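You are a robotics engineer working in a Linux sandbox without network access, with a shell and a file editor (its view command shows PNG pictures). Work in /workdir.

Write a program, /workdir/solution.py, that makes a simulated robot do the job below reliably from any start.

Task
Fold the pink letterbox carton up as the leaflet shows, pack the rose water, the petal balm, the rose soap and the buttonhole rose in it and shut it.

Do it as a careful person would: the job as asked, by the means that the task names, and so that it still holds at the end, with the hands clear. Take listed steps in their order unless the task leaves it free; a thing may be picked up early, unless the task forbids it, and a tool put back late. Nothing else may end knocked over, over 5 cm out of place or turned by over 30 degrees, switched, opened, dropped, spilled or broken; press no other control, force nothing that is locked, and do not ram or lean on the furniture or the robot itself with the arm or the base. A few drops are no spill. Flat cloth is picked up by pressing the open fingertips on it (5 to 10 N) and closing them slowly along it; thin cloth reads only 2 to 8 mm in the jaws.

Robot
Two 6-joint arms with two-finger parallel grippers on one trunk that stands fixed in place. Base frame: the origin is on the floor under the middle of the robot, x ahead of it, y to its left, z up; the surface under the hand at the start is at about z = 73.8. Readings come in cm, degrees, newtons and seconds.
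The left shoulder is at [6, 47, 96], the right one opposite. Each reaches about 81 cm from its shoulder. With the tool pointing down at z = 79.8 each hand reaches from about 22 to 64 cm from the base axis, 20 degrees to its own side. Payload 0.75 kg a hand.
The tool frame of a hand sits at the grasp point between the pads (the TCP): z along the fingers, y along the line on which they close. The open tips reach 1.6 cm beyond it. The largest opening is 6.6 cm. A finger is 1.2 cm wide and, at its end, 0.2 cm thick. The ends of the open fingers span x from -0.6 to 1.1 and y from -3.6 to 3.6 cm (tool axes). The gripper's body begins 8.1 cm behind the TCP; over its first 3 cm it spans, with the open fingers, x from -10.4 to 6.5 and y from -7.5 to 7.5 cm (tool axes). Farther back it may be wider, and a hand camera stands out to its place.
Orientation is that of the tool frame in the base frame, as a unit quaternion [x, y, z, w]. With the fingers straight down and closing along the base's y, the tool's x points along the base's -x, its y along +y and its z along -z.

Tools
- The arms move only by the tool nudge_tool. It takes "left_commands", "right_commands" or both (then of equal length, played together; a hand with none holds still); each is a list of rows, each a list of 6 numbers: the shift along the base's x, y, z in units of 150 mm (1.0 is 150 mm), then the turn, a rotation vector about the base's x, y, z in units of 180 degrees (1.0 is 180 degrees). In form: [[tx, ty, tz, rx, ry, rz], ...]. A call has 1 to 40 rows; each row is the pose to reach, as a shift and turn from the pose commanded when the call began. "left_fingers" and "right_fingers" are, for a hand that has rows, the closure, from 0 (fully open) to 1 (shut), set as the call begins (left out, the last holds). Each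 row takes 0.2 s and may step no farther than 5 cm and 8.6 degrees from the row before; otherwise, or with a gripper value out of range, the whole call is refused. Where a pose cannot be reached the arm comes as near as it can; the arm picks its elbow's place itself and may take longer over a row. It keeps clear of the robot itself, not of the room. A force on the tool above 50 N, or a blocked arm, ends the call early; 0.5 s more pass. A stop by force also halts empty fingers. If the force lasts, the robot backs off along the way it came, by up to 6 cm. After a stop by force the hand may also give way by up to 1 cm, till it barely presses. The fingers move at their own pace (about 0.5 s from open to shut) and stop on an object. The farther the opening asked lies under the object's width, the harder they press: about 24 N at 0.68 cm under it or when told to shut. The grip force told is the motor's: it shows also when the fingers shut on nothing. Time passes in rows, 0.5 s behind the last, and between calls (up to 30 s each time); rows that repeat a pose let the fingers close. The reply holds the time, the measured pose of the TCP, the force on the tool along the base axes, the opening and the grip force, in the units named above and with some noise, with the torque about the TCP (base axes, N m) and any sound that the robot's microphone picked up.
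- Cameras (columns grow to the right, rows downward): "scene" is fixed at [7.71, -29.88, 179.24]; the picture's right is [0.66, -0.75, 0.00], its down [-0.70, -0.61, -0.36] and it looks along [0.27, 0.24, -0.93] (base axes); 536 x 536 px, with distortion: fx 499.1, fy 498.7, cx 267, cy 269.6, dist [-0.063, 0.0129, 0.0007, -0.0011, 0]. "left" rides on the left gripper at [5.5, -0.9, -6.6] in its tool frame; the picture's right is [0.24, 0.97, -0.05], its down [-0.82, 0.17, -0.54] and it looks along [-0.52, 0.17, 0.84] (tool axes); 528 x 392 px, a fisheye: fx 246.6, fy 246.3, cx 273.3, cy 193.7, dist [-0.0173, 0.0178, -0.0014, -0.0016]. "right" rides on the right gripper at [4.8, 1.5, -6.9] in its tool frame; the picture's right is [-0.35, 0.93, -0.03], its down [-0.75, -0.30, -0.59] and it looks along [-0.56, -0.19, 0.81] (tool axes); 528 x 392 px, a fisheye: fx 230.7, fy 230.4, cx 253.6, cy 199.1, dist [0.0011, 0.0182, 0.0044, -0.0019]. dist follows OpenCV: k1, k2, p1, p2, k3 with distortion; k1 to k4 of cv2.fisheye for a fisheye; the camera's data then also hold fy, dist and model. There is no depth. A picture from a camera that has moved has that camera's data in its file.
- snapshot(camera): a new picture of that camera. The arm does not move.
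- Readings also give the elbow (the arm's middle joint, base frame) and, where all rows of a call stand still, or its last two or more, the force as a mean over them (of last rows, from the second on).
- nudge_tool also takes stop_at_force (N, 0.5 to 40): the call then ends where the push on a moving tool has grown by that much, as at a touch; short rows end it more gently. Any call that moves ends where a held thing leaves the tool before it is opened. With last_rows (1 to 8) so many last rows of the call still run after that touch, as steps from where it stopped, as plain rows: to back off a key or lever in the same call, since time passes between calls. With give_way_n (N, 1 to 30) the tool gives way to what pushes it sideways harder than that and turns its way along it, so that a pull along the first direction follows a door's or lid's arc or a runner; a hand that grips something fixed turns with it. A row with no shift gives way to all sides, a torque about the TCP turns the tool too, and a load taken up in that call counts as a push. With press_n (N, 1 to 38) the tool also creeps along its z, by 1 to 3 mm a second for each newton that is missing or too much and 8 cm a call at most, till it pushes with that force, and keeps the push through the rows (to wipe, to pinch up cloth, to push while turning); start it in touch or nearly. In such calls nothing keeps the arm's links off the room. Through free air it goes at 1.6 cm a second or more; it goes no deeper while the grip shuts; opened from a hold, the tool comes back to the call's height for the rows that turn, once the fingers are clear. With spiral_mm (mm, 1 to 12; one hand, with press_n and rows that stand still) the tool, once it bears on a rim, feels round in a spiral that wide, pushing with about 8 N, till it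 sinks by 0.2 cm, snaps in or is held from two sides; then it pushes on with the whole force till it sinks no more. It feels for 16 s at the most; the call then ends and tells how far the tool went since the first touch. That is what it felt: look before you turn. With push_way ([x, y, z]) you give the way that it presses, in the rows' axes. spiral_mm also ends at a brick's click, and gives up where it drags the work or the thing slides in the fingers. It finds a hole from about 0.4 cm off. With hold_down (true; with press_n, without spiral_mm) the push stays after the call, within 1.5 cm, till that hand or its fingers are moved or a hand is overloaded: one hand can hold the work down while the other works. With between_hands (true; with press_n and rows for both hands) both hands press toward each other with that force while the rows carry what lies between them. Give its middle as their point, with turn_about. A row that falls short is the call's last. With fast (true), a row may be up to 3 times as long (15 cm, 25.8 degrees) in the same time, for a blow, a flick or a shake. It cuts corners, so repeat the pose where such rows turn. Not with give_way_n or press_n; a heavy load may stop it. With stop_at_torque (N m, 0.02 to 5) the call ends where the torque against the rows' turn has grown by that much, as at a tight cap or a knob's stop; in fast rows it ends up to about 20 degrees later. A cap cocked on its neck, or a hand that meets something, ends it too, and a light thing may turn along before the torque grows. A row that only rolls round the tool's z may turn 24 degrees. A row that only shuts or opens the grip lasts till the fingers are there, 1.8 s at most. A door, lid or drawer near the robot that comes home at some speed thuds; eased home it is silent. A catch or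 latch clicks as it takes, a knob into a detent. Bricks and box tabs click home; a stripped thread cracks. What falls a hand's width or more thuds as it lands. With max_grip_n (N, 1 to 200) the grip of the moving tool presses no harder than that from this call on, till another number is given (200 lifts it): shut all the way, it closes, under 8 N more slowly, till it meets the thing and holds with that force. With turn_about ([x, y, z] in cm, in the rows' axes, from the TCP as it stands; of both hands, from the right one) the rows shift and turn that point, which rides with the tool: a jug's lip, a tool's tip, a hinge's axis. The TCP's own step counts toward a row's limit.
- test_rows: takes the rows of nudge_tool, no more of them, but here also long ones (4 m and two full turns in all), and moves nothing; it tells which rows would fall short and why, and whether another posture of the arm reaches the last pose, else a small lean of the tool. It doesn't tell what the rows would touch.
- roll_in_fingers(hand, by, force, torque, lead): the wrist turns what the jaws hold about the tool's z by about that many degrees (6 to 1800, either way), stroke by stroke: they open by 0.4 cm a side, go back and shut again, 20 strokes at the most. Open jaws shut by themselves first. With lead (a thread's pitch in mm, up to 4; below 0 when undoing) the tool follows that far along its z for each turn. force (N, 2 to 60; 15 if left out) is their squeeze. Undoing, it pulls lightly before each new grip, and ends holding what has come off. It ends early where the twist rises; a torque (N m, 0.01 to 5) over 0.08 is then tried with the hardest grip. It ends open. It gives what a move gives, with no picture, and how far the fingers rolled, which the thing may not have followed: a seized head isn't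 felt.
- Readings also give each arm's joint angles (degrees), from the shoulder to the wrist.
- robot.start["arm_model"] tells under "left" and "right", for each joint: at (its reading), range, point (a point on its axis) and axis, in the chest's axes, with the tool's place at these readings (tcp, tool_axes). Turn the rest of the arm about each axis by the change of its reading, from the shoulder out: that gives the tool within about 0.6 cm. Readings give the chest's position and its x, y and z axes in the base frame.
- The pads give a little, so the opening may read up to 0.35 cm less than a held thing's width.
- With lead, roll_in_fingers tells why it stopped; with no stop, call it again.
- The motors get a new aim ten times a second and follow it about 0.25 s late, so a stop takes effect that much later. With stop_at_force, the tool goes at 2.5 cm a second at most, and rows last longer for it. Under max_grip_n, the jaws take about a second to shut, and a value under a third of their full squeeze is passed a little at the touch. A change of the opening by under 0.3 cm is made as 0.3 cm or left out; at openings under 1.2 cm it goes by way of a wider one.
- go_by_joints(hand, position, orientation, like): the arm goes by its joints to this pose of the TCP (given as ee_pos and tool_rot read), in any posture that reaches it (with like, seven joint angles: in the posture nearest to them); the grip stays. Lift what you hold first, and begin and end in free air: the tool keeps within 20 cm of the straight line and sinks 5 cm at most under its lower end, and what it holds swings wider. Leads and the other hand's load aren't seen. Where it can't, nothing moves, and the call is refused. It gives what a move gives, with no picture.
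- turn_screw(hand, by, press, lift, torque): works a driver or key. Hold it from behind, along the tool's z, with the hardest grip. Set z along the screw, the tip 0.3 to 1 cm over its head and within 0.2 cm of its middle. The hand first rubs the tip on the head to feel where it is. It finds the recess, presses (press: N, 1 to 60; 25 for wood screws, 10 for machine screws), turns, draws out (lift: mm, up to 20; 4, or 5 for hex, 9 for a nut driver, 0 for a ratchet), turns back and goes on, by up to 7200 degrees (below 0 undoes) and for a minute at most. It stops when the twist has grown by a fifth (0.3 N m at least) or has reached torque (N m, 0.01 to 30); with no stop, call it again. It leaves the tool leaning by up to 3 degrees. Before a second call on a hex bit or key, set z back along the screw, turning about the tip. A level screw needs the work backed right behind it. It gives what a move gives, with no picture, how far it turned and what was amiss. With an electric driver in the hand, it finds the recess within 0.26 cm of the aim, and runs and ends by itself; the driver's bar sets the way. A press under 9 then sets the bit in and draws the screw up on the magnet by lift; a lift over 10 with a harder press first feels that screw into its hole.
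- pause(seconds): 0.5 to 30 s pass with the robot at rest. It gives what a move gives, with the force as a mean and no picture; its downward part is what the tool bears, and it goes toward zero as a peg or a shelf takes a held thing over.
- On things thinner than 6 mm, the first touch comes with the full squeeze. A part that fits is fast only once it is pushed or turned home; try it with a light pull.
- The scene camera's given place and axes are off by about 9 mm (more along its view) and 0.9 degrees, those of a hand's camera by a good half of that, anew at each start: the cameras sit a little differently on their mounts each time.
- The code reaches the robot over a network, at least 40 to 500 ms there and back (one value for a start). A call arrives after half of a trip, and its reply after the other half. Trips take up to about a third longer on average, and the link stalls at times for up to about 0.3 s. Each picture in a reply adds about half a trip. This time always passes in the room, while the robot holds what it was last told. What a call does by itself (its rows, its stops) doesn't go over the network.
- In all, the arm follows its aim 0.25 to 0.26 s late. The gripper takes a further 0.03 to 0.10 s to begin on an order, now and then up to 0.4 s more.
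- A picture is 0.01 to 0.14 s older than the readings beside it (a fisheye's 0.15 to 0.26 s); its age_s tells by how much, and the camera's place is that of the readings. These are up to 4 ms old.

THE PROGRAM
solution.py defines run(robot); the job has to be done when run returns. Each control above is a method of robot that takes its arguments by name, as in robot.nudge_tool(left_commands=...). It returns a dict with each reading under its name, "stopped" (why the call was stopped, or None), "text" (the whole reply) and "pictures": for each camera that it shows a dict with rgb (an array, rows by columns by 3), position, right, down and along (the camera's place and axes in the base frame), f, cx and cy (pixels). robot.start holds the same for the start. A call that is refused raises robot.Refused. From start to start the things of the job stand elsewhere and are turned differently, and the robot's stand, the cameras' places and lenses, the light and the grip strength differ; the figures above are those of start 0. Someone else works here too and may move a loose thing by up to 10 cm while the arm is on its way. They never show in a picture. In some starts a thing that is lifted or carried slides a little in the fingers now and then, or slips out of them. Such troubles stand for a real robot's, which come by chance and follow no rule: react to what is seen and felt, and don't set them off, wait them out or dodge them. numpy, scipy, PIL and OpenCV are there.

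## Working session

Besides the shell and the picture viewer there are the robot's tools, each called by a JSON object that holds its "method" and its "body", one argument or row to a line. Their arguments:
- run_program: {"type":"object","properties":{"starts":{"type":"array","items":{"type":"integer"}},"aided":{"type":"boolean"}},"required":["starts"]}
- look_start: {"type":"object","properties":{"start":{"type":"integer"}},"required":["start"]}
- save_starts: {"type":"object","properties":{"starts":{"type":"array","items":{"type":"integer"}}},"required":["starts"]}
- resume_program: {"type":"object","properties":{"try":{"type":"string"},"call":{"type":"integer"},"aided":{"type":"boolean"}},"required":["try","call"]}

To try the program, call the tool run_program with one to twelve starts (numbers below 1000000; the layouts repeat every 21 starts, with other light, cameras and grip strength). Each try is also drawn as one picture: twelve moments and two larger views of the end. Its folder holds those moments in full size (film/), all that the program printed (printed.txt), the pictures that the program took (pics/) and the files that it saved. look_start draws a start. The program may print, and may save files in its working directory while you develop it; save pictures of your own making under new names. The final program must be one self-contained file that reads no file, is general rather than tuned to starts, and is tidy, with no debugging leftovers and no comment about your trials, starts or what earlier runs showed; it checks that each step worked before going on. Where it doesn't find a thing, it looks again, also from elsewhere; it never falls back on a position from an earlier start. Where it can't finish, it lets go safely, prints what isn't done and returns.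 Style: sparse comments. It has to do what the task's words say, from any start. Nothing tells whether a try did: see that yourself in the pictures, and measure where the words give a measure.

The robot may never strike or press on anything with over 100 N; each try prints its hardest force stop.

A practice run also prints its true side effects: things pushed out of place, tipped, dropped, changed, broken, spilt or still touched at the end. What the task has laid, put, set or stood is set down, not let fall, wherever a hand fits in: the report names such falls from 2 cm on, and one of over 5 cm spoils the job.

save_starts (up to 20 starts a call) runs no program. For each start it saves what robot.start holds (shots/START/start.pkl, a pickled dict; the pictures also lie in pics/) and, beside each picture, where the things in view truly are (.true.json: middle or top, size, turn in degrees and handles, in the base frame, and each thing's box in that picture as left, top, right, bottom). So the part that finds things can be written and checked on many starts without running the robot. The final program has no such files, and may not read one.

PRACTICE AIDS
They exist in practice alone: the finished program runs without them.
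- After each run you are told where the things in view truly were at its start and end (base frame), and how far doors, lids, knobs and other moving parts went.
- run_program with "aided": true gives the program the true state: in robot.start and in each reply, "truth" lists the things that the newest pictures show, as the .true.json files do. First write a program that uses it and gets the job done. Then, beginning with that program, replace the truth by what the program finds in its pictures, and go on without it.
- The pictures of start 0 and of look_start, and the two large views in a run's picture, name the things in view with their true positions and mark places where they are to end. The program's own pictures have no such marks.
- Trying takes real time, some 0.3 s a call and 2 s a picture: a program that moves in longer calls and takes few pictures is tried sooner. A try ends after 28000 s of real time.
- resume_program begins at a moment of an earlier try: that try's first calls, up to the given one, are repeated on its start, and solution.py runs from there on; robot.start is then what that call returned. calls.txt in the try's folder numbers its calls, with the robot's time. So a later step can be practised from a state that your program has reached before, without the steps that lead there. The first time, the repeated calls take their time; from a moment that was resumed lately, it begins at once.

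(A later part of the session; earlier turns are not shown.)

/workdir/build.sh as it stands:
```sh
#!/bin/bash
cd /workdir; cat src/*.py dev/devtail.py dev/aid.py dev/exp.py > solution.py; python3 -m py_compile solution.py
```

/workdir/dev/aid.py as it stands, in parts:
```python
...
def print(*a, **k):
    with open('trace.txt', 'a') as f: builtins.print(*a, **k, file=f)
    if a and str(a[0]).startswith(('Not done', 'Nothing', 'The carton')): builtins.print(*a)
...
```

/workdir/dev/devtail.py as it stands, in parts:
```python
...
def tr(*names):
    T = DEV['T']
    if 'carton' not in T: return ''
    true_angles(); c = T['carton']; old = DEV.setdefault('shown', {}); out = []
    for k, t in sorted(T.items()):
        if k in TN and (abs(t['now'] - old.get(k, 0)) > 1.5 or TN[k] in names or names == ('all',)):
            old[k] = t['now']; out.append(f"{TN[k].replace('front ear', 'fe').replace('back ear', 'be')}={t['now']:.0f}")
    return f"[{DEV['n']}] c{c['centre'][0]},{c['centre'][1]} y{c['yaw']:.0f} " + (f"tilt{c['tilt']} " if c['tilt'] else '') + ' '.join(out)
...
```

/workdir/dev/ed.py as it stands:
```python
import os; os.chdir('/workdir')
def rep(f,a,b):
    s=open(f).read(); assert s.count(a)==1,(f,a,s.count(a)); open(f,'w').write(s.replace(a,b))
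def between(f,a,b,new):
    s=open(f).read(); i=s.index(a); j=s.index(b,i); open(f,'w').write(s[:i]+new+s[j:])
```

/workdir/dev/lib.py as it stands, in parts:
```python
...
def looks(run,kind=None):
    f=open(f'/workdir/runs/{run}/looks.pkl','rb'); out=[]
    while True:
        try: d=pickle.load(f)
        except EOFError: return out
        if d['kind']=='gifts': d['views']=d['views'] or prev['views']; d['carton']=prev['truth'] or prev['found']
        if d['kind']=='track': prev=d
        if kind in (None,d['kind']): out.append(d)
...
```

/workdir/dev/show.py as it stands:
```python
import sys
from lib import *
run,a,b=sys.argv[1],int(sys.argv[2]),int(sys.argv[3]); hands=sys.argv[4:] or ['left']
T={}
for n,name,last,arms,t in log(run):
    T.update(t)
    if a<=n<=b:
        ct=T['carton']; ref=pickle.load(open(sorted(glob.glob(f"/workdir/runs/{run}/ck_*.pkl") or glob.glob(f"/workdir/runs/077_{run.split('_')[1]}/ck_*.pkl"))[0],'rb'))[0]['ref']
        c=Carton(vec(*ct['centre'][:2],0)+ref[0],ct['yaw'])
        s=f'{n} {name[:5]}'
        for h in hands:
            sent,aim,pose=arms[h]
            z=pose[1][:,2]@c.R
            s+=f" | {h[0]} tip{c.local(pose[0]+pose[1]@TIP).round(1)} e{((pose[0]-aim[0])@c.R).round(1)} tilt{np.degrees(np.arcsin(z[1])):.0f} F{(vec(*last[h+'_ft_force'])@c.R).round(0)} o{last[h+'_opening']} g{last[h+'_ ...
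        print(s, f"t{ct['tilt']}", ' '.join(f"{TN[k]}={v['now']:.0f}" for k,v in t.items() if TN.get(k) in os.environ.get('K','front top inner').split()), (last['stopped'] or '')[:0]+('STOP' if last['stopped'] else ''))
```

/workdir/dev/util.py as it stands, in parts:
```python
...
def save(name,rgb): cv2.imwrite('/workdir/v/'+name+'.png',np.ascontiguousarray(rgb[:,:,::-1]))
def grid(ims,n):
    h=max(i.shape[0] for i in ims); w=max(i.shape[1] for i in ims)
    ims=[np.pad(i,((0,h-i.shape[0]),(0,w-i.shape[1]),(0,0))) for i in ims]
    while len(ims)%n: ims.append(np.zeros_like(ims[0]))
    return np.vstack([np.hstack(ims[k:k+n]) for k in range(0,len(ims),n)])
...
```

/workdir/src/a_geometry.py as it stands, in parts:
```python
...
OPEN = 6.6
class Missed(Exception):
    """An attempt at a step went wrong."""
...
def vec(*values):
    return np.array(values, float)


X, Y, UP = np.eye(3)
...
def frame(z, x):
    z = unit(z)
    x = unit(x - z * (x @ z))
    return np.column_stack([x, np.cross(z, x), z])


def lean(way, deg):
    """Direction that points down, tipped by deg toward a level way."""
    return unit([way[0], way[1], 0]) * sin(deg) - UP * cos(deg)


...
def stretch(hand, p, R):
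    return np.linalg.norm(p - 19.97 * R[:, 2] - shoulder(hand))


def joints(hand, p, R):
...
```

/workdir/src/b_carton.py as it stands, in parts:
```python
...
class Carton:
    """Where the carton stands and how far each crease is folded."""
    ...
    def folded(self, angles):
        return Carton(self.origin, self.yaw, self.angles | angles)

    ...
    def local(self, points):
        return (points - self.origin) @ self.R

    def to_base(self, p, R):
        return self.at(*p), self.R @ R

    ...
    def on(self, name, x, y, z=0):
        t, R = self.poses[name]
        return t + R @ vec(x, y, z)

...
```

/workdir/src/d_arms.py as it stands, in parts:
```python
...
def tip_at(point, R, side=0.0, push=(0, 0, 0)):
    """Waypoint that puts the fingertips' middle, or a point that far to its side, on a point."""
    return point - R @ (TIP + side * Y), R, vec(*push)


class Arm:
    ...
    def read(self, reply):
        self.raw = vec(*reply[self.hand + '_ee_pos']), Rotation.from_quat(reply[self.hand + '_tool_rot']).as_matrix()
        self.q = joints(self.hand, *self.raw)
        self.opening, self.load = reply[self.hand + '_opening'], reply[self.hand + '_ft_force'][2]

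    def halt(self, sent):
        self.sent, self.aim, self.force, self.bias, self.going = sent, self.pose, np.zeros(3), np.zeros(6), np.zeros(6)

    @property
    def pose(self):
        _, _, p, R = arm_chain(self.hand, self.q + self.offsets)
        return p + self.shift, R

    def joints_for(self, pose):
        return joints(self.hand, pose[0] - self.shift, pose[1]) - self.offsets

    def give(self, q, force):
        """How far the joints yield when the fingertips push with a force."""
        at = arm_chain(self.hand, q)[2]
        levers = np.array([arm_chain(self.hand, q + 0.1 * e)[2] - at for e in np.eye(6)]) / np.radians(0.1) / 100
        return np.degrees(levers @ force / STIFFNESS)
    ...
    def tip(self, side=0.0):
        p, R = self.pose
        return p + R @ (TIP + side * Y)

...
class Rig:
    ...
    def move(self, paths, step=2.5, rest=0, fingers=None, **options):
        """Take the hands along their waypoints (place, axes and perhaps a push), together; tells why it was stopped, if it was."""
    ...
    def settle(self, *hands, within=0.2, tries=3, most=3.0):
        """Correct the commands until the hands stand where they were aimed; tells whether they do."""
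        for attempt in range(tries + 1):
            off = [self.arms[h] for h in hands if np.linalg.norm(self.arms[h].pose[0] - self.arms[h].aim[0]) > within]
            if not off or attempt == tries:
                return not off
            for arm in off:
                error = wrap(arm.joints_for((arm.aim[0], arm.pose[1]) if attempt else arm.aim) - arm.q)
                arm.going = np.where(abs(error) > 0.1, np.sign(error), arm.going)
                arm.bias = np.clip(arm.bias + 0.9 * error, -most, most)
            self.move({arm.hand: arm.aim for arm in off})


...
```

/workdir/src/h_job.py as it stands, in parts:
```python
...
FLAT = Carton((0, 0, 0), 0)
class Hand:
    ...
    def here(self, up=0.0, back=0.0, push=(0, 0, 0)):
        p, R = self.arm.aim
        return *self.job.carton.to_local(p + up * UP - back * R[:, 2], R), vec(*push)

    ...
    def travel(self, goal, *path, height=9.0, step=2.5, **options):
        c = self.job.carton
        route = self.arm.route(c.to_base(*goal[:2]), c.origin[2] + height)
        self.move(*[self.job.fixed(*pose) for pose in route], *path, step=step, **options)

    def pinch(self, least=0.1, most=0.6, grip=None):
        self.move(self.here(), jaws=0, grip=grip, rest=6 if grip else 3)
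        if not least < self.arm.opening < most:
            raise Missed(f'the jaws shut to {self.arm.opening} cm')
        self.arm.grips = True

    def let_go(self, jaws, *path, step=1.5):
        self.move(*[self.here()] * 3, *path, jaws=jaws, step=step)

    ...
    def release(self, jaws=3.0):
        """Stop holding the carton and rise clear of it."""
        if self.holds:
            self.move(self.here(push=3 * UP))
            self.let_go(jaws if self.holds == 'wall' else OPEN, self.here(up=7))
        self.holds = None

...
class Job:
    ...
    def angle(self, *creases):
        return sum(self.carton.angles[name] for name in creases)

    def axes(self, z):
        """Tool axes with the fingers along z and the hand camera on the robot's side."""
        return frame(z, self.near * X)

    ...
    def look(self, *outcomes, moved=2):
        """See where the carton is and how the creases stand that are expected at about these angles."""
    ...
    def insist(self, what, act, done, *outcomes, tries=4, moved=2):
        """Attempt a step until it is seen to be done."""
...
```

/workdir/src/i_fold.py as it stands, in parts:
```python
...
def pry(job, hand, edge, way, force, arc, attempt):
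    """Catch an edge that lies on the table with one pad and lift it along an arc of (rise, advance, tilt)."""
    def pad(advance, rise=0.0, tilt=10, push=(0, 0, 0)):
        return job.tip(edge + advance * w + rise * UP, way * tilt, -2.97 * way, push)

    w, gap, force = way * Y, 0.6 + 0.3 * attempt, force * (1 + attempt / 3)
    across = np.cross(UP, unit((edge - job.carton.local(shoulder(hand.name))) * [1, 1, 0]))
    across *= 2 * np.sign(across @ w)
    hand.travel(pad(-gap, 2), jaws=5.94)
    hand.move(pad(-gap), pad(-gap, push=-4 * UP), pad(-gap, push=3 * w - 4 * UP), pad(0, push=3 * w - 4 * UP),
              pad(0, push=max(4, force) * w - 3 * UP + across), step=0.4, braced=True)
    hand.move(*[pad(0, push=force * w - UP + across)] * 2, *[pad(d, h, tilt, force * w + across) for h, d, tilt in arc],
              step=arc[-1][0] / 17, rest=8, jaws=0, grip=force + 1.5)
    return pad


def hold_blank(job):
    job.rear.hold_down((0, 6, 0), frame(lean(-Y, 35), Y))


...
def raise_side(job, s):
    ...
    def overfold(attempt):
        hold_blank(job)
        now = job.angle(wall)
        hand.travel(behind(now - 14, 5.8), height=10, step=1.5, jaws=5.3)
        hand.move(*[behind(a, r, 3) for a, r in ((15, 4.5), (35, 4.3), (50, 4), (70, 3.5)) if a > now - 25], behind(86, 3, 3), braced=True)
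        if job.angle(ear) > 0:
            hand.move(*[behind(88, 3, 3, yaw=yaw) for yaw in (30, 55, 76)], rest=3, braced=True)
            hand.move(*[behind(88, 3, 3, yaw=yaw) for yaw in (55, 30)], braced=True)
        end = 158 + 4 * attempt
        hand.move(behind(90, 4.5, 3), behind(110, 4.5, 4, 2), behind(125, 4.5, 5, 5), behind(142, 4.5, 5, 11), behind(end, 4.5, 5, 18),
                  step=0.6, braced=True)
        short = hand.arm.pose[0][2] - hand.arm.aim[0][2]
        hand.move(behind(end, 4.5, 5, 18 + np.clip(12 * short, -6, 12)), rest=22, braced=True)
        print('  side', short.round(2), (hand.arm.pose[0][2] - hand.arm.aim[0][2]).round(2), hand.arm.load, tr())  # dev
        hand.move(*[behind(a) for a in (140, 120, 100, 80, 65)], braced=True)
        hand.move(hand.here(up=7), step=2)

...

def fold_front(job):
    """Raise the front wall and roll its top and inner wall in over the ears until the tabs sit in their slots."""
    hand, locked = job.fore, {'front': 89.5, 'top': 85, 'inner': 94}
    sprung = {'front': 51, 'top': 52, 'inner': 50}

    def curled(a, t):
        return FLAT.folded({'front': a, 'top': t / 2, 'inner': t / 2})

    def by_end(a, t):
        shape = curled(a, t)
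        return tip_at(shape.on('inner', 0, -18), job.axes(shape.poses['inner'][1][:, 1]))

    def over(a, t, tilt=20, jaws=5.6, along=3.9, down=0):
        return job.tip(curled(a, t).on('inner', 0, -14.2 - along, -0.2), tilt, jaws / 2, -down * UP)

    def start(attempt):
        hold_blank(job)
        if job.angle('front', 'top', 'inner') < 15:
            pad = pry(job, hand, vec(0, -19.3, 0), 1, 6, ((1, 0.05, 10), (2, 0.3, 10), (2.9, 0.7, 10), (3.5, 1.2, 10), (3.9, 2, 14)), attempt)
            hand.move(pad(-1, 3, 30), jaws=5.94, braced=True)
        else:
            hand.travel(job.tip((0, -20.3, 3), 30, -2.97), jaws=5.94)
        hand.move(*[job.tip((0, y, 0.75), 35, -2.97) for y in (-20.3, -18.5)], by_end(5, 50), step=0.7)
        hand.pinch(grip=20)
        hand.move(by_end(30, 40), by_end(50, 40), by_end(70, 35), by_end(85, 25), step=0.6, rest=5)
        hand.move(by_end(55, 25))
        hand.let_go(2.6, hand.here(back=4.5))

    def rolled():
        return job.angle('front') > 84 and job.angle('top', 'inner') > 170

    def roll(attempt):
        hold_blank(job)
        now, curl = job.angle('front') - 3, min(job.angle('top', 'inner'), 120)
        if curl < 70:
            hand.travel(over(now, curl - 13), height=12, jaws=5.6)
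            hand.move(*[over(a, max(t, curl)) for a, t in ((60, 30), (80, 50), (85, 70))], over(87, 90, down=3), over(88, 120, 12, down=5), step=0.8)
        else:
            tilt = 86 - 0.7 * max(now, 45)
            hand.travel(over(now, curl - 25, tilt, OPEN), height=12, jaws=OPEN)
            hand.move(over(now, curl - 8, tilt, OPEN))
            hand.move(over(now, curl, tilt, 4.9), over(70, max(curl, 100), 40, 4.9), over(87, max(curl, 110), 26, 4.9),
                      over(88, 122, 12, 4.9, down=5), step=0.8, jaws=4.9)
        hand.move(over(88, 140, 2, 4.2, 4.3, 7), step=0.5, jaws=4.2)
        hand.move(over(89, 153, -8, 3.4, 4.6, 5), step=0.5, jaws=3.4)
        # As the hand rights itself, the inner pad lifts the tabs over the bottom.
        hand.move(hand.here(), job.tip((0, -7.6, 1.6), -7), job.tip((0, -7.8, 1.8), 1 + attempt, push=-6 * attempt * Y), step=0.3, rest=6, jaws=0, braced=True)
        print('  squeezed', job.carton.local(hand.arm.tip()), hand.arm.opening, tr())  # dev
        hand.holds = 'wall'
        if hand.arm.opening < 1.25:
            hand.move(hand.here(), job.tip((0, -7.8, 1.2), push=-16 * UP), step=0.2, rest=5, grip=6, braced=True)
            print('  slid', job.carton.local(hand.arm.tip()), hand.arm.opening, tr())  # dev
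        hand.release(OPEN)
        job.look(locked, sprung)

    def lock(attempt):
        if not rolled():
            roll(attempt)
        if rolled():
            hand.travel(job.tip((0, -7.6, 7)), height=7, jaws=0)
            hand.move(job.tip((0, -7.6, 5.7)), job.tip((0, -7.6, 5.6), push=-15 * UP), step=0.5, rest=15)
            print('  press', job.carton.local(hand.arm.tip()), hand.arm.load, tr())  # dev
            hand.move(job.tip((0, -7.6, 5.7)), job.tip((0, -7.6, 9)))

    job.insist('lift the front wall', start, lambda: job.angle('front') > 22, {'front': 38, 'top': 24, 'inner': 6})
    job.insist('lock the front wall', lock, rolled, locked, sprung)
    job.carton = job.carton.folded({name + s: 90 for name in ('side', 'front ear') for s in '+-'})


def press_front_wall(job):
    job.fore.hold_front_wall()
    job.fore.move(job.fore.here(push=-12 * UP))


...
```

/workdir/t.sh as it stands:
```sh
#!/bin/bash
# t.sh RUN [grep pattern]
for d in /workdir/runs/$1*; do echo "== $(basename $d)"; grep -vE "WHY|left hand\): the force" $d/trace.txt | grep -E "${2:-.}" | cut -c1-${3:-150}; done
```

```bash
cd /workdir
./t.sh 083_start6 'lock|squee|slid |press|lift the f|!!|LIMIT' 135;  ./t.sh 083_start6 slide | cut -c 20-50 | tr '\n' ' '; ./t.sh 083_start3 . 135 | tail -18; cut -c1-200 runs/083_start5/trace.txt | head -40
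```

```text
== 083_start6
lift the front wall: the jaws shut to 0.0 cm
525s lift the front [230] c43.3,-8.0 y-2 front=-0 inner=0 top=5 a0.62 
569s lift the front [248] c43.2,-8.1 y-2 front=42 inner=3 top=9 a0.59 
  squeezed [ 0.09 -7.75  1.96] 0.0 [253] c43.2,-8.1 y-2 front=31 inner=1 top=7
  slid [-0.5  -8.1   0.27] 0.0 [254] c43.2,-8.1 y-2 
593s lock the front [259] c43.2,-8.1 y-2 front=25 inner=1 top=7 a0.62 
593s lock the front [262] c43.2,-8.1 y-2 front=25 inner=1 top=7 a0.62 
  squeezed [ 0.38 -8.63  1.69] 0.0 [267] c43.2,-8.1 y-2 
  slid [-0.53 -8.16  0.27] 0.0 [268] c43.2,-8.1 y-2 
623s lock the front [273] c43.2,-8.1 y-2 front=23 inner=1 top=7 a0.63 
623s lock the front [276] c43.2,-8.1 y-2 front=23 inner=1 top=7 a0.63 
  squeezed [ 0.66 -9.61  1.51] 0.0 [281] c43.2,-8.1 y-2 
  slid [-0.48 -8.12  0.26] 0.0 [282] c43.2,-8.1 y-2 
655s lock the front [287] c43.2,-8.1 y-2 front=23 inner=1 top=6 a0.63 
655s lock the front [290] c43.2,-8.1 y-2 front=23 inner=1 top=6 a0.63 
  squeezed [  0.94 -10.36   1.27] 0.0 [295] c43.2,-8.1 y-2 
  slid [-0.47 -8.2   0.29] 0.0 [296] c43.3,-8.1 y-2 
686s lock the front [301] c43.3,-8.1 y-2 front=22 inner=1 top=7 a0.61 
686s lock the front [304] c43.3,-8.1 y-2 front=22 inner=1 top=7 a0.61 
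Not done: folding the carton, packing the gifts, shutting the lid (could not lock the front wall).
  [78] c43.2,-13.7 y-4  a0.80   [88] c43.2,-12.0 y-4  a0.80   [98] c43.2,-11.0 y-3  a0.78   [108] c43.3,-9.3 y-2  a0.76   [118] c43.3,-7.8 y-1  a0.78  == 083_start3
cal 20 [ 3.   3.4 29.8] (array([ 0.09,  0.07, 73.69]), np.float64(-0.17201731397872777))
  [51] water at [44.9 21.7] 20 err [0.7 0.4]
  [61]  balm at [32.6 20.8] 0 err [-0.3  0.1]
179s slide the cart [86] c42.7,3.8 y177  a0.69 
199s slide the cart [96] c41.9,4.7 y-179  a0.70 
248s lift a side [114] c41.8,5.1 y-178 fe-=41 side-=26 a0.54 
  side 0.07 -0.23 16.1 [121] c41.7,5.1 y-177 be-=-68 fe-=-62 side-=158
282s stand a side u [126] c41.7,5.1 y-177 be-=-37 fe-=-29 side-=92 a0.63 
lift a side: the jaws shut to 0.0 cm
322s lift a side [144] c41.6,5.1 y-177 fe+=0 side+=0 a0.48 
lift a side: the jaws shut to 0.0 cm
368s lift a side [168] c41.5,5.3 y-177 fe+=0 side+=0 a0.48 
lift a side: the jaws shut to 0.0 cm
413s lift a side [192] c41.5,5.5 y-177 fe+=0 side+=0 a0.48 
lift a side: the jaws shut to 0.0 cm
458s lift a side [216] c41.6,5.8 y-177 fe+=1 side+=0 a0.48 
Not done: folding the carton, packing the gifts, shutting the lid (could not lift a side).
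cal 20 [3.  3.4 4.1] (array([-0.56,  0.36, 75.04]), np.float64(0.4440668583470142))
  [53]  rose at [ 71.1 -10.6] 0 err [3.6 0.1]
  LIMIT 54 right reach 55.6 lo [ 32.  45.  58. -50.  10.  58.] hi [ 38.  56.  63. -22.  27.  83.]
  LIMIT 55 right reach 55.5 lo [ 32.  56.  58. -32.  10.  67.] hi [ 32.  56.  58. -32.  10.  67.]
  [56]  rose at [ 69.2 -10.2] 356 err [1.7 0.5]
  [59]  rose at [ 67.6 -11.1] 0 err [ 0.1 -0.4]
  [64]  rose at [ 69.6 -10.5] 0 err [2.1 0.2]
make room: the buttonhole rose does not lie still
  [79]  rose at [ 67.5 -10.3] 0 err [0.  0.4]
make room: the jaws shut to 2.54 cm
  [98]  rose at [ 69.3 -10.2] 4 err [1.7 0.1]
  [101]  rose at [ 67.7 -10.3] 4 err [ 0.1 -0. ]
  [106]  rose at [70.3 -9.7] 4 err [2.7 0.5]
  LIMIT 107 right reach 55.6 lo [ 32.  46.  58. -43.   7.  45.] hi [ 38.  55.  61. -11.  30.  63.]
  LIMIT 108 right reach 55.1 lo [ 32.  53.  60. -16.   7.  49.] hi [ 32.  53.  60. -16.   7.  49.]
  [109]  rose at [69.9 -9.8] 4 err [2.3 0.4]
  LIMIT 110 right reach 57.9 lo [ 32.  58.  46. -14.   9.  44.] hi [ 32.  68.  57. -11.  13.  47.]
  LIMIT 111 right reach 57.9 lo [ 32.  68.  46. -13.   9.  47.] hi [ 32.  68.  46. -13.   9.  47.]
make room: the jaws shut to 0.38 cm
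  LIMIT 116 right reach 58.0 lo [ 31.  68.  45. -11.  10.  44.] hi [ 31.  68.  45. -11.  10.  44.]
  LIMIT 117 right reach 58.0 lo [ 31.  68.  45. -11.  10.  44.] hi [ 31.  68.  45. -11.  10.  44.]
  LIMIT 118 right reach 57.2 lo [ 31.  50.  50. -15.   7.  42.] hi [32. 62. 58. -9. 14. 48.]
  [128]  rose at [67.8 -9.7] 8 err [0.2 0.3]
make room: the jaws shut to 2.73 cm
  [148]  rose at [68.4 -9.7] 4 err [0.7 0.4]
make room: the jaws shut to 2.27 cm
  LIMIT 155 right reach 58.9 lo [  36.   70.   38.  -40.   26. -120.] hi [  36.   70.   38.  -40.   26. -120.]
  LIMIT 156 right reach 58.9 lo [  36.   70.   38.  -40.   26. -120.] hi [  36.   70.   38.  -40.   26. -120.]
  LIMIT 167 right reach 54.2 lo [ 35.  50.  64. -34.  12.  59.] hi [ 35.  50.  64. -34.  12.  59.]
  [169]  rose at [70.4 -8.9] 8 err [2.6 0.5]
  LIMIT 170 right reach 55.8 lo [ 31.  45.  57. -26.   9.  24.] hi [35. 57. 62.  7. 20. 51.]
  LIMIT 171 right reach 55.8 lo [31. 57. 57.  9. 10. 22.] hi [31. 57. 57.  9. 10. 22.]
  [172]  rose at [70.  -8.8] 8 err [2.2 0.7]
  LIMIT 173 right reach 58.6 lo [31. 59. 41.  4. 11. 25.] hi [31. 70. 53.  7. 15. 28.]
  LIMIT 174 right reach 58.6 lo [31. 70. 41.  5. 12. 26.] hi [31. 70. 41.  5. 12. 26.]
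make room: the jaws shut to 0.38 cm
  LIMIT 179 right reach 58.6 lo [32. 70. 40.  7. 12. 24.] hi [32. 70. 40.  7. 12. 24.]
  LIMIT 180 right reach 58.6 lo [32. 70. 40.  7. 12. 24.] hi [32. 70. 40.  7. 12. 24.]
  LIMIT 181 right reach 57.8 lo [31. 52. 46.  6.  9. 21.] hi [31. 64. 54. 10. 16. 26.]
  LIMIT 185 left reach 56.3 lo [ -5. -19.  54.  -1. 111.  -5.] hi [ -5.  -9.  84.  -1. 130.  -5.]
```

```bash
cd /workdir/dev && export OMP_NUM_THREADS=1 OPENBLAS_NUM_THREADS=1; K='x' python3 show.py 083_start3 126 131 left;  K='x' python3 show.py 083_start3 150 156 left; K='x' python3 show.py 083_start3 102 106 left; python3 show.py 083_start6 237 253 right; python3 - <<'EOF'
from lib import *
ims=[d['views'][0]['rgb'] for d in looks('083_start5','close')[:5]]
ims.append(looks('083_start3','track')[-1]['views'][0]['rgb'][100:492,:528])
save('m',grid(ims,3))
ck=pickle.load(open('/workdir/runs/083_start3/ck_46.pkl','rb')) if os.path.exists('/workdir/runs/083_start3/ck_46.pkl') else pickle.load(open(sorted(glob.glob('/workdir/runs/083_start3/ck_*.pkl'))[0],'rb'))
print(ck[0]['calfit'])
EOF
```

```text
127 nudge | l tip[ 12.4 -11.5   2.7] e[-0.1  0.2  0.2] tilt10 F[-1.  0.  4.] o5.94 g0.0 t0  
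128 nudge | l tip[ 12.7 -10.9   0.4] e[ 0.1  0.2 -0.1] tilt10 F[ 1. -7.  4.] o5.97 g2.4 t0  
129 nudge | l tip[12.5 -9.9  5.1] e[0.  0.6 0.5] tilt29 F[-4.  6. -5.] o0.0 g6.3 t0  
130 nudge | l tip[ 12.3 -12.    4.9] e[-0.1  0.3  0.5] tilt29 F[-5.  6. -6.] o5.97 g0.0 t0  
131 nudge | l tip[13.6 -8.9  4. ] e[-0.1  0.2  0.4] tilt19 F[-0. -0. -6.] o5.97 g0.0 t0  
150 nudge | l tip[13.7 -9.7 14.3] e[ 0.2 -0.4 -0.8] tilt18 F[ 2. -5. -3.] o6.6 g0.1 t0  
151 nudge | l tip[ 12.3 -11.9   2.8] e[-0.3 -0.1  0.3] tilt10 F[-1.  2.  4.] o5.91 g0.1 t0  
152 nudge | l tip[ 12.7 -10.9   0.4] e[ 0.1  0.  -0.1] tilt10 F[ 3. -9.  2.] o5.97 g2.4 t0  
153 nudge | l tip[12.7 -9.6  5.2] e[0.1 0.6 0.7] tilt29 F[-3.  5. -4.] o0.0 g24.3 t0  
154 nudge | l tip[ 12.5 -11.9   4.9] e[-0.1  0.2  0.5] tilt29 F[-4.  6. -6.] o5.91 g0.1 t0  
155 nudge | l tip[13.6 -8.7  3.9] e[-0.2  0.2  0.3] tilt19 F[ 0. -0. -6.] o5.91 g0.1 t0  
156 nudge | l tip[13.7 -8.5  4.1] e[-0.1  0.4  0.5] tilt18 F[-1.  2. -5.] o0.0 g0.1 t0  
102 nudge | l tip[ -0.2 -16.5  12.2] e[0.  0.2 0.2] tilt10 F[-8.  5. -2.] o0.0 g24.9 t0  
103 nudge | l tip[-12.4 -11.5   2.3] e[ 0.1 -0.1 -0.2] tilt9 F[0. 1. 2.] o5.91 g0.1 t0  
104 nudge | l tip[-12.2 -10.8   0.2] e[ 0.2 -0.  -0.3] tilt10 F[  9. -13.   5.] o6.01 g2.8 t0  
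105 nudge | l tip[-12.2 -10.3   5.1] e[-0.1  0.1  0.6] tilt28 F[-5. -1.  2.] o2.71 g1.2 t0  
106 nudge | l tip[-12.  -12.2   4.1] e[ 0.1 -0.  -0.3] tilt28 F[-14.   5.  -5.] o5.94 g0.1 t0  
237 nudge | r tip[ -0.1 -17.3   2.8] e[-0.1 -0.   0.3] tilt10 F[3. 1. 2.] o5.96 g0.0 t0 inner=0 top=5 front=0 
238 nudge | r tip[ -0.1 -16.2   0.6] e[-0.1  0.2  0. ] tilt10 F[ -4. -13.   4.] o6.1 g3.4 t0 inner=0 top=5 front=-0 
239 nudge | r tip[ -0.2 -13.2   5.2] e[-0.3  1.1  0.6] tilt15 F[3. 2. 0.] o0.25 g11.1 t0 inner=14 top=22 front=37 
240 nudge | r tip[  0.3 -17.5   4.8] e[0.3 0.1 0.3] tilt30 F[ 5.  2. -1.] o5.91 g0.1 t0 inner=3 top=9 front=16 
241 nudge | r tip[  0.3 -16.1   4.5] e[0.2 0.  0.4] tilt35 F[ 6.  2. -5.] o5.91 g0.0 t0 inner=3 top=9 front=16 
242 nudge | r tip[  0.3 -16.    4.7] e[0.2 0.2 0.6] tilt35 F[5. 5. 0.] o0.29 g24.4 t0 inner=11 top=16 front=20 
243 nudge | r tip[ 0.2 -7.4  9.4] e[ 0.2 -0.3 -0.3] tilt-20 F[ -8. -12.  -2.] o0.2 g21.5 t1 inner=8 top=16 front=84 
244 nudge | r tip[  0.2 -11.9   8.8] e[ 0.2  0.2 -0.1] tilt10 F[13.  9. -6.] o0.21 g22.1 t1 inner=7 top=13 front=57 
245 nudge | r tip[  0.1 -12.8  13.6] e[ 0.  -0.   0.2] tilt10 F[-1. -1. -4.] o2.6 g0.0 t0 inner=3 top=9 front=42 
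249 nudge | r tip[  0.3 -19.1   5.7] e[ 0.3 -0.5  0.4] tilt20 F[-1. -8. 11.] o5.5 g0.2 t0 inner=15 top=24 front=19 
250 nudge | r tip[-0.3 -7.2  3.1] e[-0.2 -0.3 -0.6] tilt12 F[-8. -7.  2.] o5.61 g0.0 t0 inner=1 top=7 front=31 
251 nudge | r tip[-0.4 -7.2  1.8] e[-0.3 -0.4 -0.9] tilt1 F[-8. -8.  2.] o4.21 g0.1 t0 inner=1 top=7 front=31 
252 nudge | r tip[-0.3 -7.2  1.3] e[-0.2 -0.2 -0.7] tilt-8 F[-7. -8.  1.] o3.42 g0.1 t0 inner=1 top=7 front=31 
253 nudge | r tip[-0.  -7.8  2. ] e[0.1 0.1 0.2] tilt1 F[ 7.  9. -4.] o0.0 g19.3 t0 inner=1 top=7 front=31 
(array([-1.49,  6.35, -0.51, -1.4 ,  0.01,  0.03,  0.01,  0.43, -0.51,  2.32, -0.22,  0.02, -0.11,  0.83, -0.26, -1.01, -0.01,  0.3 ,  0.05, -0.86, -0.43,  0.1 ,  2.92,
        0.3 ,  1.81,  0.23, -0.04,  0.12, -0.5 ,  0.51,  0.31, -0.31, -0.19,  0.04]), array([ 1.5 ,  2.96,  0.96,  1.16,  1.58,  1.47,  2.16,  1.05,  1.56,  1.08,  1.13, 29.76,  2.23,  0.9 ,  1.25,  3.37,  1.71,  1.98,  0.49,  2.03]))
```

View /workdir/v/m.png

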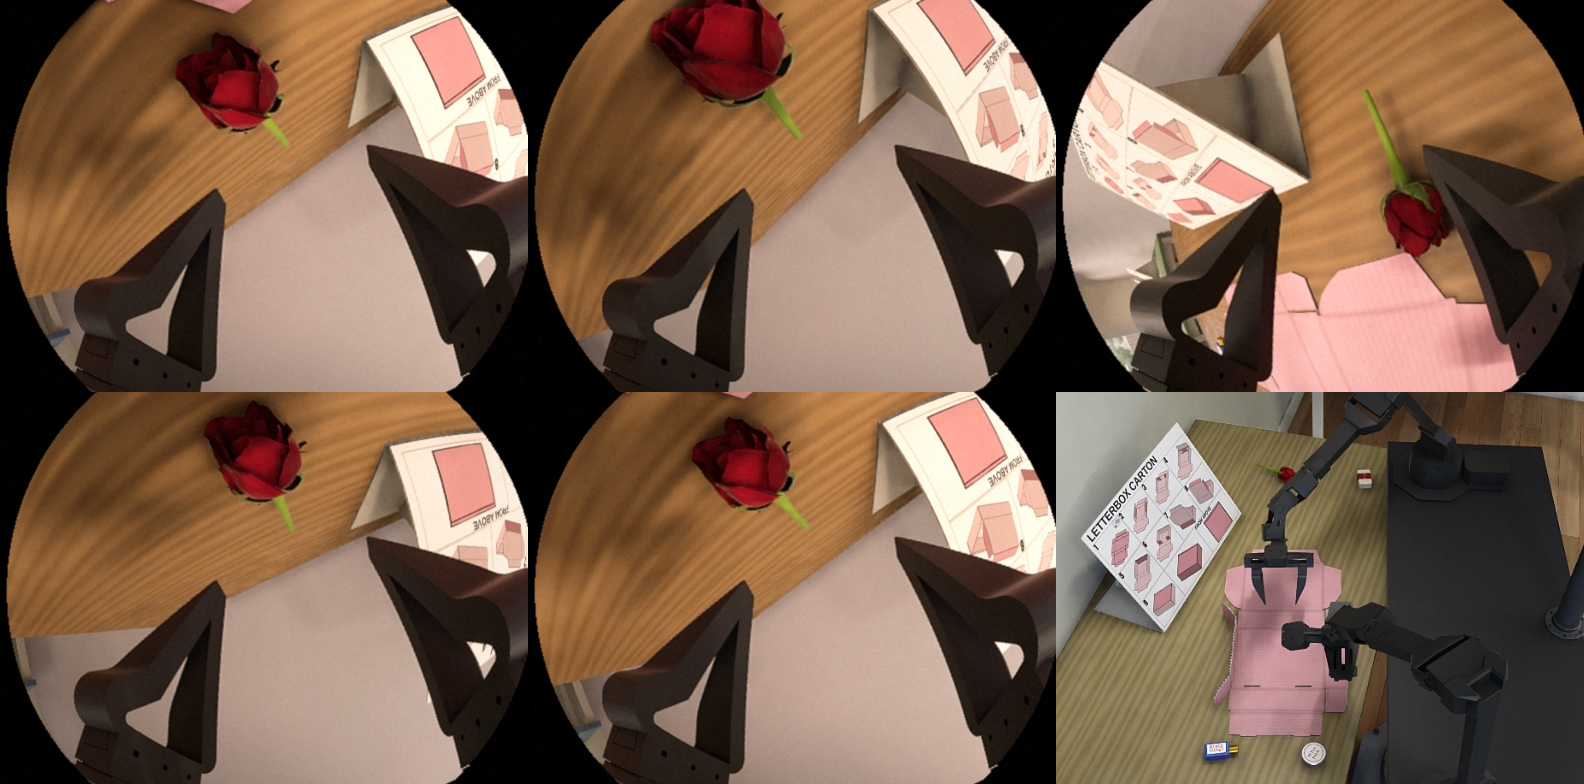

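```bash
cd /workdir/dev && export OMP_NUM_THREADS=1 OPENBLAS_NUM_THREADS=1; python3 - <<'EOF'
from lib import *
L=looks('083_start3','track'); print([d['n'] for d in L])
d=[d for d in L if d['n']==144][0]
save('m',grid([d['views'][1]['rgb'],cv2.resize(d['views'][0]['rgb'][300:496,200:400],None,fx=2,fy=2)],2))
EOF
```

```text
[49, 57, 69, 75, 80, 86, 91, 96, 100, 114, 126, 144, 148, 168, 172, 192, 196, 216]
```

View /workdir/v/m.png

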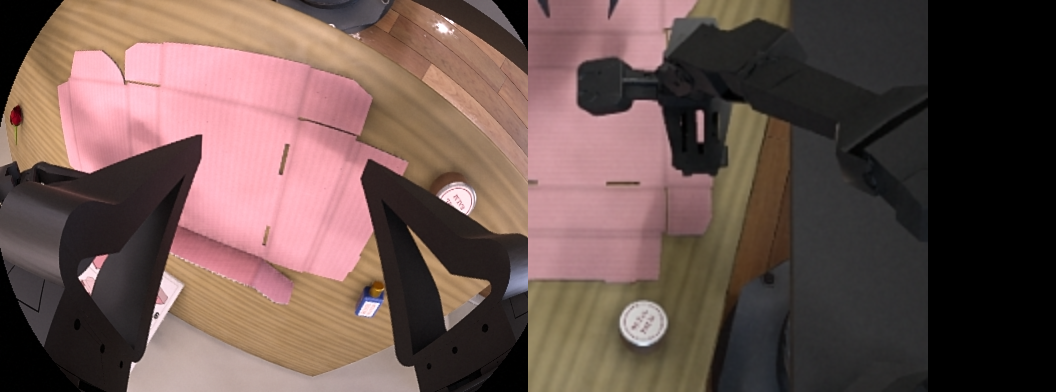

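```bash
cd /workdir/dev && export OMP_NUM_THREADS=1 OPENBLAS_NUM_THREADS=1; python3 show.py 083_start2 277 282 left; python3 show.py 083_start2 301 314 left; python3 show.py 083_start7 171 175 right;  python3 show.py 083_start8 152 156 right; python3 show.py 079_start1 164 168 left; grep -c . ../runs/083_start2/calls.txt; for r in 2 6 7 8; do grep -E "lift a side|stand a|front e" ../runs/083_start$r/trace.txt | cut -c1-20,40-110 | tr '\n' ';' | sed 's/  */ /g'; echo; done
```

```text
277 nudge | l tip[ -0.1 -17.1   2.8] e[-0.  -0.   0.3] tilt10 F[-3.  2.  4.] o5.92 g0.0 t0 front=-0 top=0 inner=0 
278 nudge | l tip[ -0.  -16.3   0.6] e[0.1 0.2 0.1] tilt10 F[  8. -11.  10.] o6.01 g2.7 t0 front=-0 top=0 inner=0 
279 nudge | l tip[ -0.1 -14.    5.8] e[0.1 0.5 1.1] tilt15 F[ 4. -7.  5.] o3.73 g2.4 t0 front=-0 top=30 inner=41 
280 nudge | l tip[ -0.2 -17.7   4.7] e[-0.1  0.2  0.2] tilt30 F[-5.  3. -3.] o5.89 g0.0 t0 front=1 top=11 inner=16 
281 nudge | l tip[ -0.4 -16.3   4.3] e[-0.3  0.   0.3] tilt35 F[-8.  3. -5.] o5.89 g0.1 t0 front=1 top=11 inner=16 
282 nudge | l tip[ -0.4 -17.    4.6] e[-0.3 -0.6  0.5] tilt35 F[-2. -5.  1.] o0.04 g0.7 t0 front=-0 top=22 inner=32 
301 nudge | l tip[  0.  -17.6   4.7] e[ 0.  -0.   0.2] tilt30 F[-3.  0.  4.] o5.9 g0.1 t0 front=0 top=12 inner=16 
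302 nudge | l tip[ -0.1 -16.2   4.2] e[-0.1 -0.   0.2] tilt35 F[-3.  2. -6.] o5.9 g0.1 t0 front=0 top=12 inner=16 
303 nudge | l tip[ -0.1 -16.3   4.3] e[-0.1 -0.1  0.3] tilt35 F[-4.  1. -0.] o0.22 g18.3 t0 front=7 top=20 inner=27 
304 nudge | l tip[-0.  -7.4  9.6] e[-0.1 -0.3 -0.1] tilt-20 F[ 12. -16.   1.] o0.23 g18.8 t0 front=80 top=16 inner=17 
305 nudge | l tip[ -0.1 -12.2   8.9] e[-0.1 -0.1  0. ] tilt9 F[-12.   7.  -5.] o0.22 g18.4 t0 front=53 top=12 inner=15 
306 nudge | l tip[ -0.1 -12.7  13.6] e[-0.1  0.1  0.2] tilt10 F[ 1. -1. -5.] o2.61 g0.1 t0 front=39 top=12 inner=16 
310 nudge | l tip[ -0.3 -18.1   5.8] e[-0.3  0.1  0.2] tilt20 F[-2.  1.  4.] o5.62 g0.0 t0 front=39 top=12 inner=16 
311 nudge | l tip[-0.2 -6.9  3.9] e[-0.2 -0.   0.3] tilt12 F[ 7. -7.  7.] o5.63 g0.2 t0 front=91 top=58 inner=54 
312 nudge | l tip[ 0.3 -6.5  2.3] e[ 0.3  0.1 -0.3] tilt2 F[ 7. -6.  5.] o4.27 g1.2 t0 front=88 top=60 inner=80 
313 nudge | l tip[ 0.3 -6.7  1.7] e[ 0.3  0.1 -0.3] tilt-8 F[10. -9.  6.] o3.4 g1.5 t0 front=90 top=58 inner=94 
314 nudge | l tip[ 0.1 -7.8  1.7] e[ 0.1 -0.1 -0.1] tilt0 F[-7.  7. -2.] o0.83 g25.7 t0 front=90 top=63 inner=116 
171 nudge | r tip[  0.  -18.5   5.6] e[-0.   0.   0.1] tilt20 F[3. 1. 3.] o5.63 g0.1 t0 inner=5 top=26 front=35 
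172 nudge | r tip[ 0.2 -6.9  3.7] e[0.1 0.1 0.1] tilt13 F[-5. -5.  6.] o5.67 g1.4 t0 inner=57 top=59 front=85 
173 nudge | r tip[-0.  -7.   2.3] e[-0.1 -0.1 -0.3] tilt2 F[-5. -6.  6.] o4.17 g0.7 t0 inner=78 top=64 front=88 
174 nudge | r tip[-0.1 -7.   1.8] e[-0.1  0.  -0.2] tilt-8 F[-7. -8.  7.] o3.39 g0.6 t0 inner=89 top=64 front=88 
175 nudge | r tip[-0.2 -7.9  1.9] e[0.  0.1 0.1] tilt1 F[ 4.  7. -6.] o0.8 g32.9 t0 inner=120 top=60 front=90 
152 nudge | r tip[  0.1 -18.1   6. ] e[ 0.1 -0.1  0.1] tilt20 F[1. 1. 3.] o5.6 g0.0 t0 front=40 top=11 inner=17 
153 nudge | r tip[ 0.2 -7.   3.9] e[ 0.2 -0.   0.2] tilt12 F[-7. -6.  8.] o5.62 g0.2 t0 front=91 top=42 inner=74 
154 nudge | r tip[-0.1 -6.6  2.4] e[-0.2  0.1 -0.2] tilt2 F[-6. -5.  5.] o4.25 g0.6 t0 front=88 top=44 inner=95 
155 nudge | r tip[-0.2 -6.8  2. ] e[-0.2  0.1  0.1] tilt-8 F[-10.  -9.   9.] o3.42 g5.5 t0 front=90 top=45 inner=105 
156 nudge | r tip[-0.1 -7.9  2. ] e[-0.  -0.   0.2] tilt1 F[ 6.  5. -1.] o0.8 g33.1 t0 front=90 top=58 inner=122 
164 nudge | l tip[ -0.1 -18.5   5.5] e[-0.1 -0.1  0.1] tilt20 F[-1.  1.  4.] o5.61 g0.0 t0 front=36 top=24 inner=5 
165 nudge | l tip[-0.1 -6.9  3.9] e[-0.1  0.1  0.3] tilt12 F[ 6. -6.  8.] o5.64 g0.4 t0 front=82 top=86 inner=26 
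166 nudge | l tip[-0.1 -6.8  2.3] e[-0.  -0.1 -0.3] tilt2 F[ 5. -7.  4.] o4.26 g0.1 t0 front=90 top=96 inner=42 
167 nudge | l tip[-0.1 -6.8  2. ] e[-0. -0. -0.] tilt-10 F[  8. -10.   7.] o3.44 g3.7 t0 front=90 top=98 inner=52 
168 nudge | l tip[-0.1 -7.8  2.1] e[-0.2  0.   0.3] tilt2 F[-6.  8. -2.] o0.81 g31.4 t0 front=90 top=60 inner=120 
375
414s lift a side [22e-=40 side-=32 a0.77 ERR side-=39/32;446s stand a side u 8 be-=-38 fe-=-29 side-=92 a0.74 ;479s lift a side [24e+=40 side+=29 a0.72 ;511s stand a side u 8 be+=-40 fe+=-32 side+=92 a0.64 ;530s fold a front e 8 fe+=85 side+=85 a0.65 ;549s fold a front e 8 fe-=84 side-=83 a0.60 ;
lift a side: the jaw;297s lift a side [14e+=4 side+=0 a0.79 ;338s lift a side [16e+=41 side+=30 a0.80 ERR side+=38/30;372s stand a side u 2 be+=-38 fe+=-30 side+=92 a0.75 ;409s lift a side [18e-=41 side-=29 a0.69 ;444s stand a side u 2 be-=-40 fe-=-32 side-=93 a0.68 ;465s fold a front e 2 fe-=86 side-=86 a0.60 ;487s fold a front e 2 fe+=86 side+=86 a0.63 ;
209s lift a side [10e+=40 side+=26 a0.73 ;241s stand a side u 3 be+=-37 fe+=-29 side+=91 a0.72 ;276s lift a side [13e-=41 side-=27 a0.68 ;308s stand a side u 3 be-=-40 fe-=-32 side-=92 a0.63 ;326s fold a front e 3 fe-=85 side-=86 a0.61 ;346s fold a front e 3 fe+=85 side+=84 a0.58 ;
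192s lift a side [87=41 side+=28 a0.62 ;227s stand a side u be+=-38 fe+=-29 side+=92 a0.67 ;263s lift a side [11-=41 side-=29 a0.67 ;297s stand a side u be-=-41 fe-=-33 side-=93 a0.55 ;318s fold a front e fe-=84 side-=85 a0.49 ;339s fold a front e fe+=87 side+=82 a0.60 ;
```

```bash
cd /workdir && cat > /tmp/e.py <<'EOF'
import sys; sys.path.insert(0,'/workdir/dev')
from ed import *
f='src/i_fold.py'
between(f,'def fold_front(job):','def press_front_wall','''def fold_front(job):
    """Raise the front wall and roll its top and inner wall in over the ears until the tabs sit in their slots."""
    hand, rear, x = job.fore, job.rear, -6.5 * job.near

    def curled(a, t):
        return FLAT.folded({'front': a, 'top': t / 2, 'inner': t / 2})

    def by_end(a, t):
        shape = curled(a, t)
        return tip_at(shape.on('inner', 0, -17.6), job.axes(shape.poses['inner'][1][:, 1]))

    def over(a, t, tilt=20, jaws=5.6, along=3.9, down=0, off=0):
        return job.tip(curled(a, t).on('inner', x, -14.2 - along, -0.2) - off * Y, tilt, jaws / 2, -down * UP)

    def on_top(y, height, down=0):
        return tip_at(vec(7 * job.near, y, height), frame(lean(-job.near * X - Y, 50), Y - job.near * X), 0, -down * UP)

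    def start(attempt):
        hold_blank(job)
        if job.angle('front', 'top', 'inner') < 15:
            pad = pry(job, hand, vec(0, -19.3, 0), 1, 7, ((1, 0.05, 10), (2, 0.3, 10), (2.9, 0.7, 10), (3.5, 1.2, 10), (3.9, 2, 14)), attempt)
            hand.move(pad(-1, 3, 30), jaws=5.94, braced=True)
        else:
            hand.travel(job.tip((0, -20.3, 3), 30, -2.97), jaws=5.94)
        hand.move(*[job.tip((0, y, 0.75), 35, -2.97) for y in (-20.3, -18.5)], by_end(2, 50), step=0.7)
        hand.pinch(grip=20)
        hand.move(by_end(30, 40), by_end(50, 40), by_end(70, 35), by_end(85, 25), step=0.6, rest=5)
        hand.move(by_end(65, 45), by_end(45, 65), by_end(42, 45))
        hand.let_go(3, hand.here(back=4.5))

    def roll(attempt):
        hold_blank(job)
        now, curl = job.angle('front') - 3, min(job.angle('top', 'inner'), 120)
        if curl < 70:
            hand.travel(over(now, curl, 30, off=3), height=12, jaws=5.6)
            hand.move(over(now, curl, 30), *[over(a, max(t, curl)) for a, t in ((60, 30), (80, 50), (85, 70))],
                      over(87, 90, down=3), over(88, 120, 12, down=5), step=0.8)
        else:
            tilt = 86 - 0.7 * max(now, 45)
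            hand.travel(over(now, curl - 25, tilt, OPEN), height=12, jaws=OPEN)
            hand.move(over(now, curl - 8, tilt, OPEN))
            hand.move(over(now, curl, tilt, 4.9), over(70, max(curl, 100), 40, 4.9), over(87, max(curl, 110), 26, 4.9),
                      over(88, 122, 12, 4.9, down=5), step=0.8, jaws=4.9)
        hand.move(over(88, 140, 2, 4.2, 4.3, 7), step=0.5, jaws=4.2)
        hand.move(over(89, 153, -8, 3.4, 4.6, 5), step=0.5, jaws=3.4)
        # As the hand rights itself, the inner pad lifts the tabs over the bottom.
        hand.move(hand.here(), job.tip((x, -7.6, 1.6), -7), job.tip((x, -7.8, 1.8 + 0.1 * attempt), 1 + attempt), step=0.3, rest=6, jaws=0)
        if not 0.6 < hand.arm.opening < 1.25:
            raise Missed('the inner wall does not go in')
        hand.move(hand.here(), job.tip((x, -7.8, 1.2), push=-10 * UP), step=0.2, rest=5, grip=6)
        hand.holds = 'wall'

    def lock(attempt):
        job.rig.heard = ''
        roll(attempt)
        rear.release()
        rear.travel(on_top(-7.6, 7.5), height=10, jaws=0)
        job.look({'front': 90, 'top': 62, 'inner': 118})
        for y in (-7.6, -8, -7.2):
            rear.move(on_top(y, 7.2))
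            job.rig.settle(rear.name)
            rear.move(on_top(y, 6.3), on_top(y, 6, 20), step=0.5, rest=15)
            print('  press', job.carton.local(rear.arm.tip()), rear.arm.load, hand.arm.opening, tr())  # dev
            if 'click' in job.rig.heard:
                break
            rear.move(on_top(y, 7.2))
        hand.release(OPEN)
        rear.move(on_top(y, 6.3), on_top(y, 8), on_top(0, 13), step=1.5)

    job.insist('lift the front wall', start, lambda: job.angle('front') > 22, {'front': 38, 'top': 20, 'inner': 16})
    job.insist('lock the front wall', lock, lambda: job.angle('front') > 82 and job.angle('top', 'inner') > 165,
               {'front': 89.5, 'top': 85, 'inner': 94}, {'front': 51, 'top': 45, 'inner': 58}, tries=5)
    job.carton = job.carton.folded({name + s: 90 for name in ('side', 'front ear') for s in '+-'})


''')
between(f,"    hand.travel(pad(-gap, 2), jaws=5.94)","    hand.move(*[pad(0, push=force * w - UP","""    hand.travel(pad(-gap, 2), pad(-gap, 1), jaws=5.94)
    free = hand.arm.lag[2]
    hand.move(pad(-gap), pad(-gap, -0.4, push=-8 * UP), step=0.4)
    edge = edge + np.clip(hand.arm.lag[2] - 0.4 - free, -1, 0.1) * UP
    print('  level', (hand.arm.lag[2] - 0.4).round(2), free.round(2), hand.arm.load)  # dev
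    hand.move(pad(-gap, 1), pad(-gap), pad(-gap, push=-3 * UP), pad(-gap, push=3 * w - 3 * UP), pad(0, push=3 * w - 3 * UP),
              pad(0, push=max(4, force) * w - 2 * UP + across), step=0.4, braced=True)
""")
rep(f,"short = hand.arm.pose[0][2] - hand.arm.aim[0][2]","short = hand.arm.lag[2]")
rep('src/d_arms.py','''    def joints_for(self, pose):''','''    @property
    def lag(self):
        return self.pose[0] - self.aim[0]

    def joints_for(self, pose):''')
rep('src/d_arms.py',"np.linalg.norm(self.arms[h].pose[0] - self.arms[h].aim[0])","np.linalg.norm(self.arms[h].lag)")
EOF
python3 /tmp/e.py && ./build.sh && cd dev && python3 - <<'EOF'
from lib import *
for near,h in((1,'right'),(-1,'left')):
  for o in((42,4),(43.5,8.5)):
    c=Carton((o[0],near*o[1],74.5),90+90*near); p,R=c.to_base(*tip_at(vec(7*near,-7.6,6),frame(lean(-near*X-Y,50),Y-near*X))[:2]); print(stretch(h,p,R),joints(h,p,R))
EOF
ls /workdir/runs/083_start8/ck*
```

```text
50.14989609801029 [ 70.02  46.88  79.49 -71.91  19.93  -2.46]
54.889437759675715 [ 70.16  55.69  61.32 -51.63  24.54 -24.23]
50.14989609801029 [-70.02  46.88  79.49  71.91  19.93   2.46]
54.889437759675715 [-70.16  55.69  61.32  51.63  24.54  24.23]
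/workdir/runs/083_start8/ck_111.pkl
/workdir/runs/083_start8/ck_123.pkl
/workdir/runs/083_start8/ck_131.pkl
/workdir/runs/083_start8/ck_139.pkl
/workdir/runs/083_start8/ck_151.pkl
/workdir/runs/083_start8/ck_46.pkl
/workdir/runs/083_start8/ck_49.pkl
/workdir/runs/083_start8/ck_69.pkl
/workdir/runs/083_start8/ck_87.pkl
/workdir/runs/083_start8/ck_99.pkl
```

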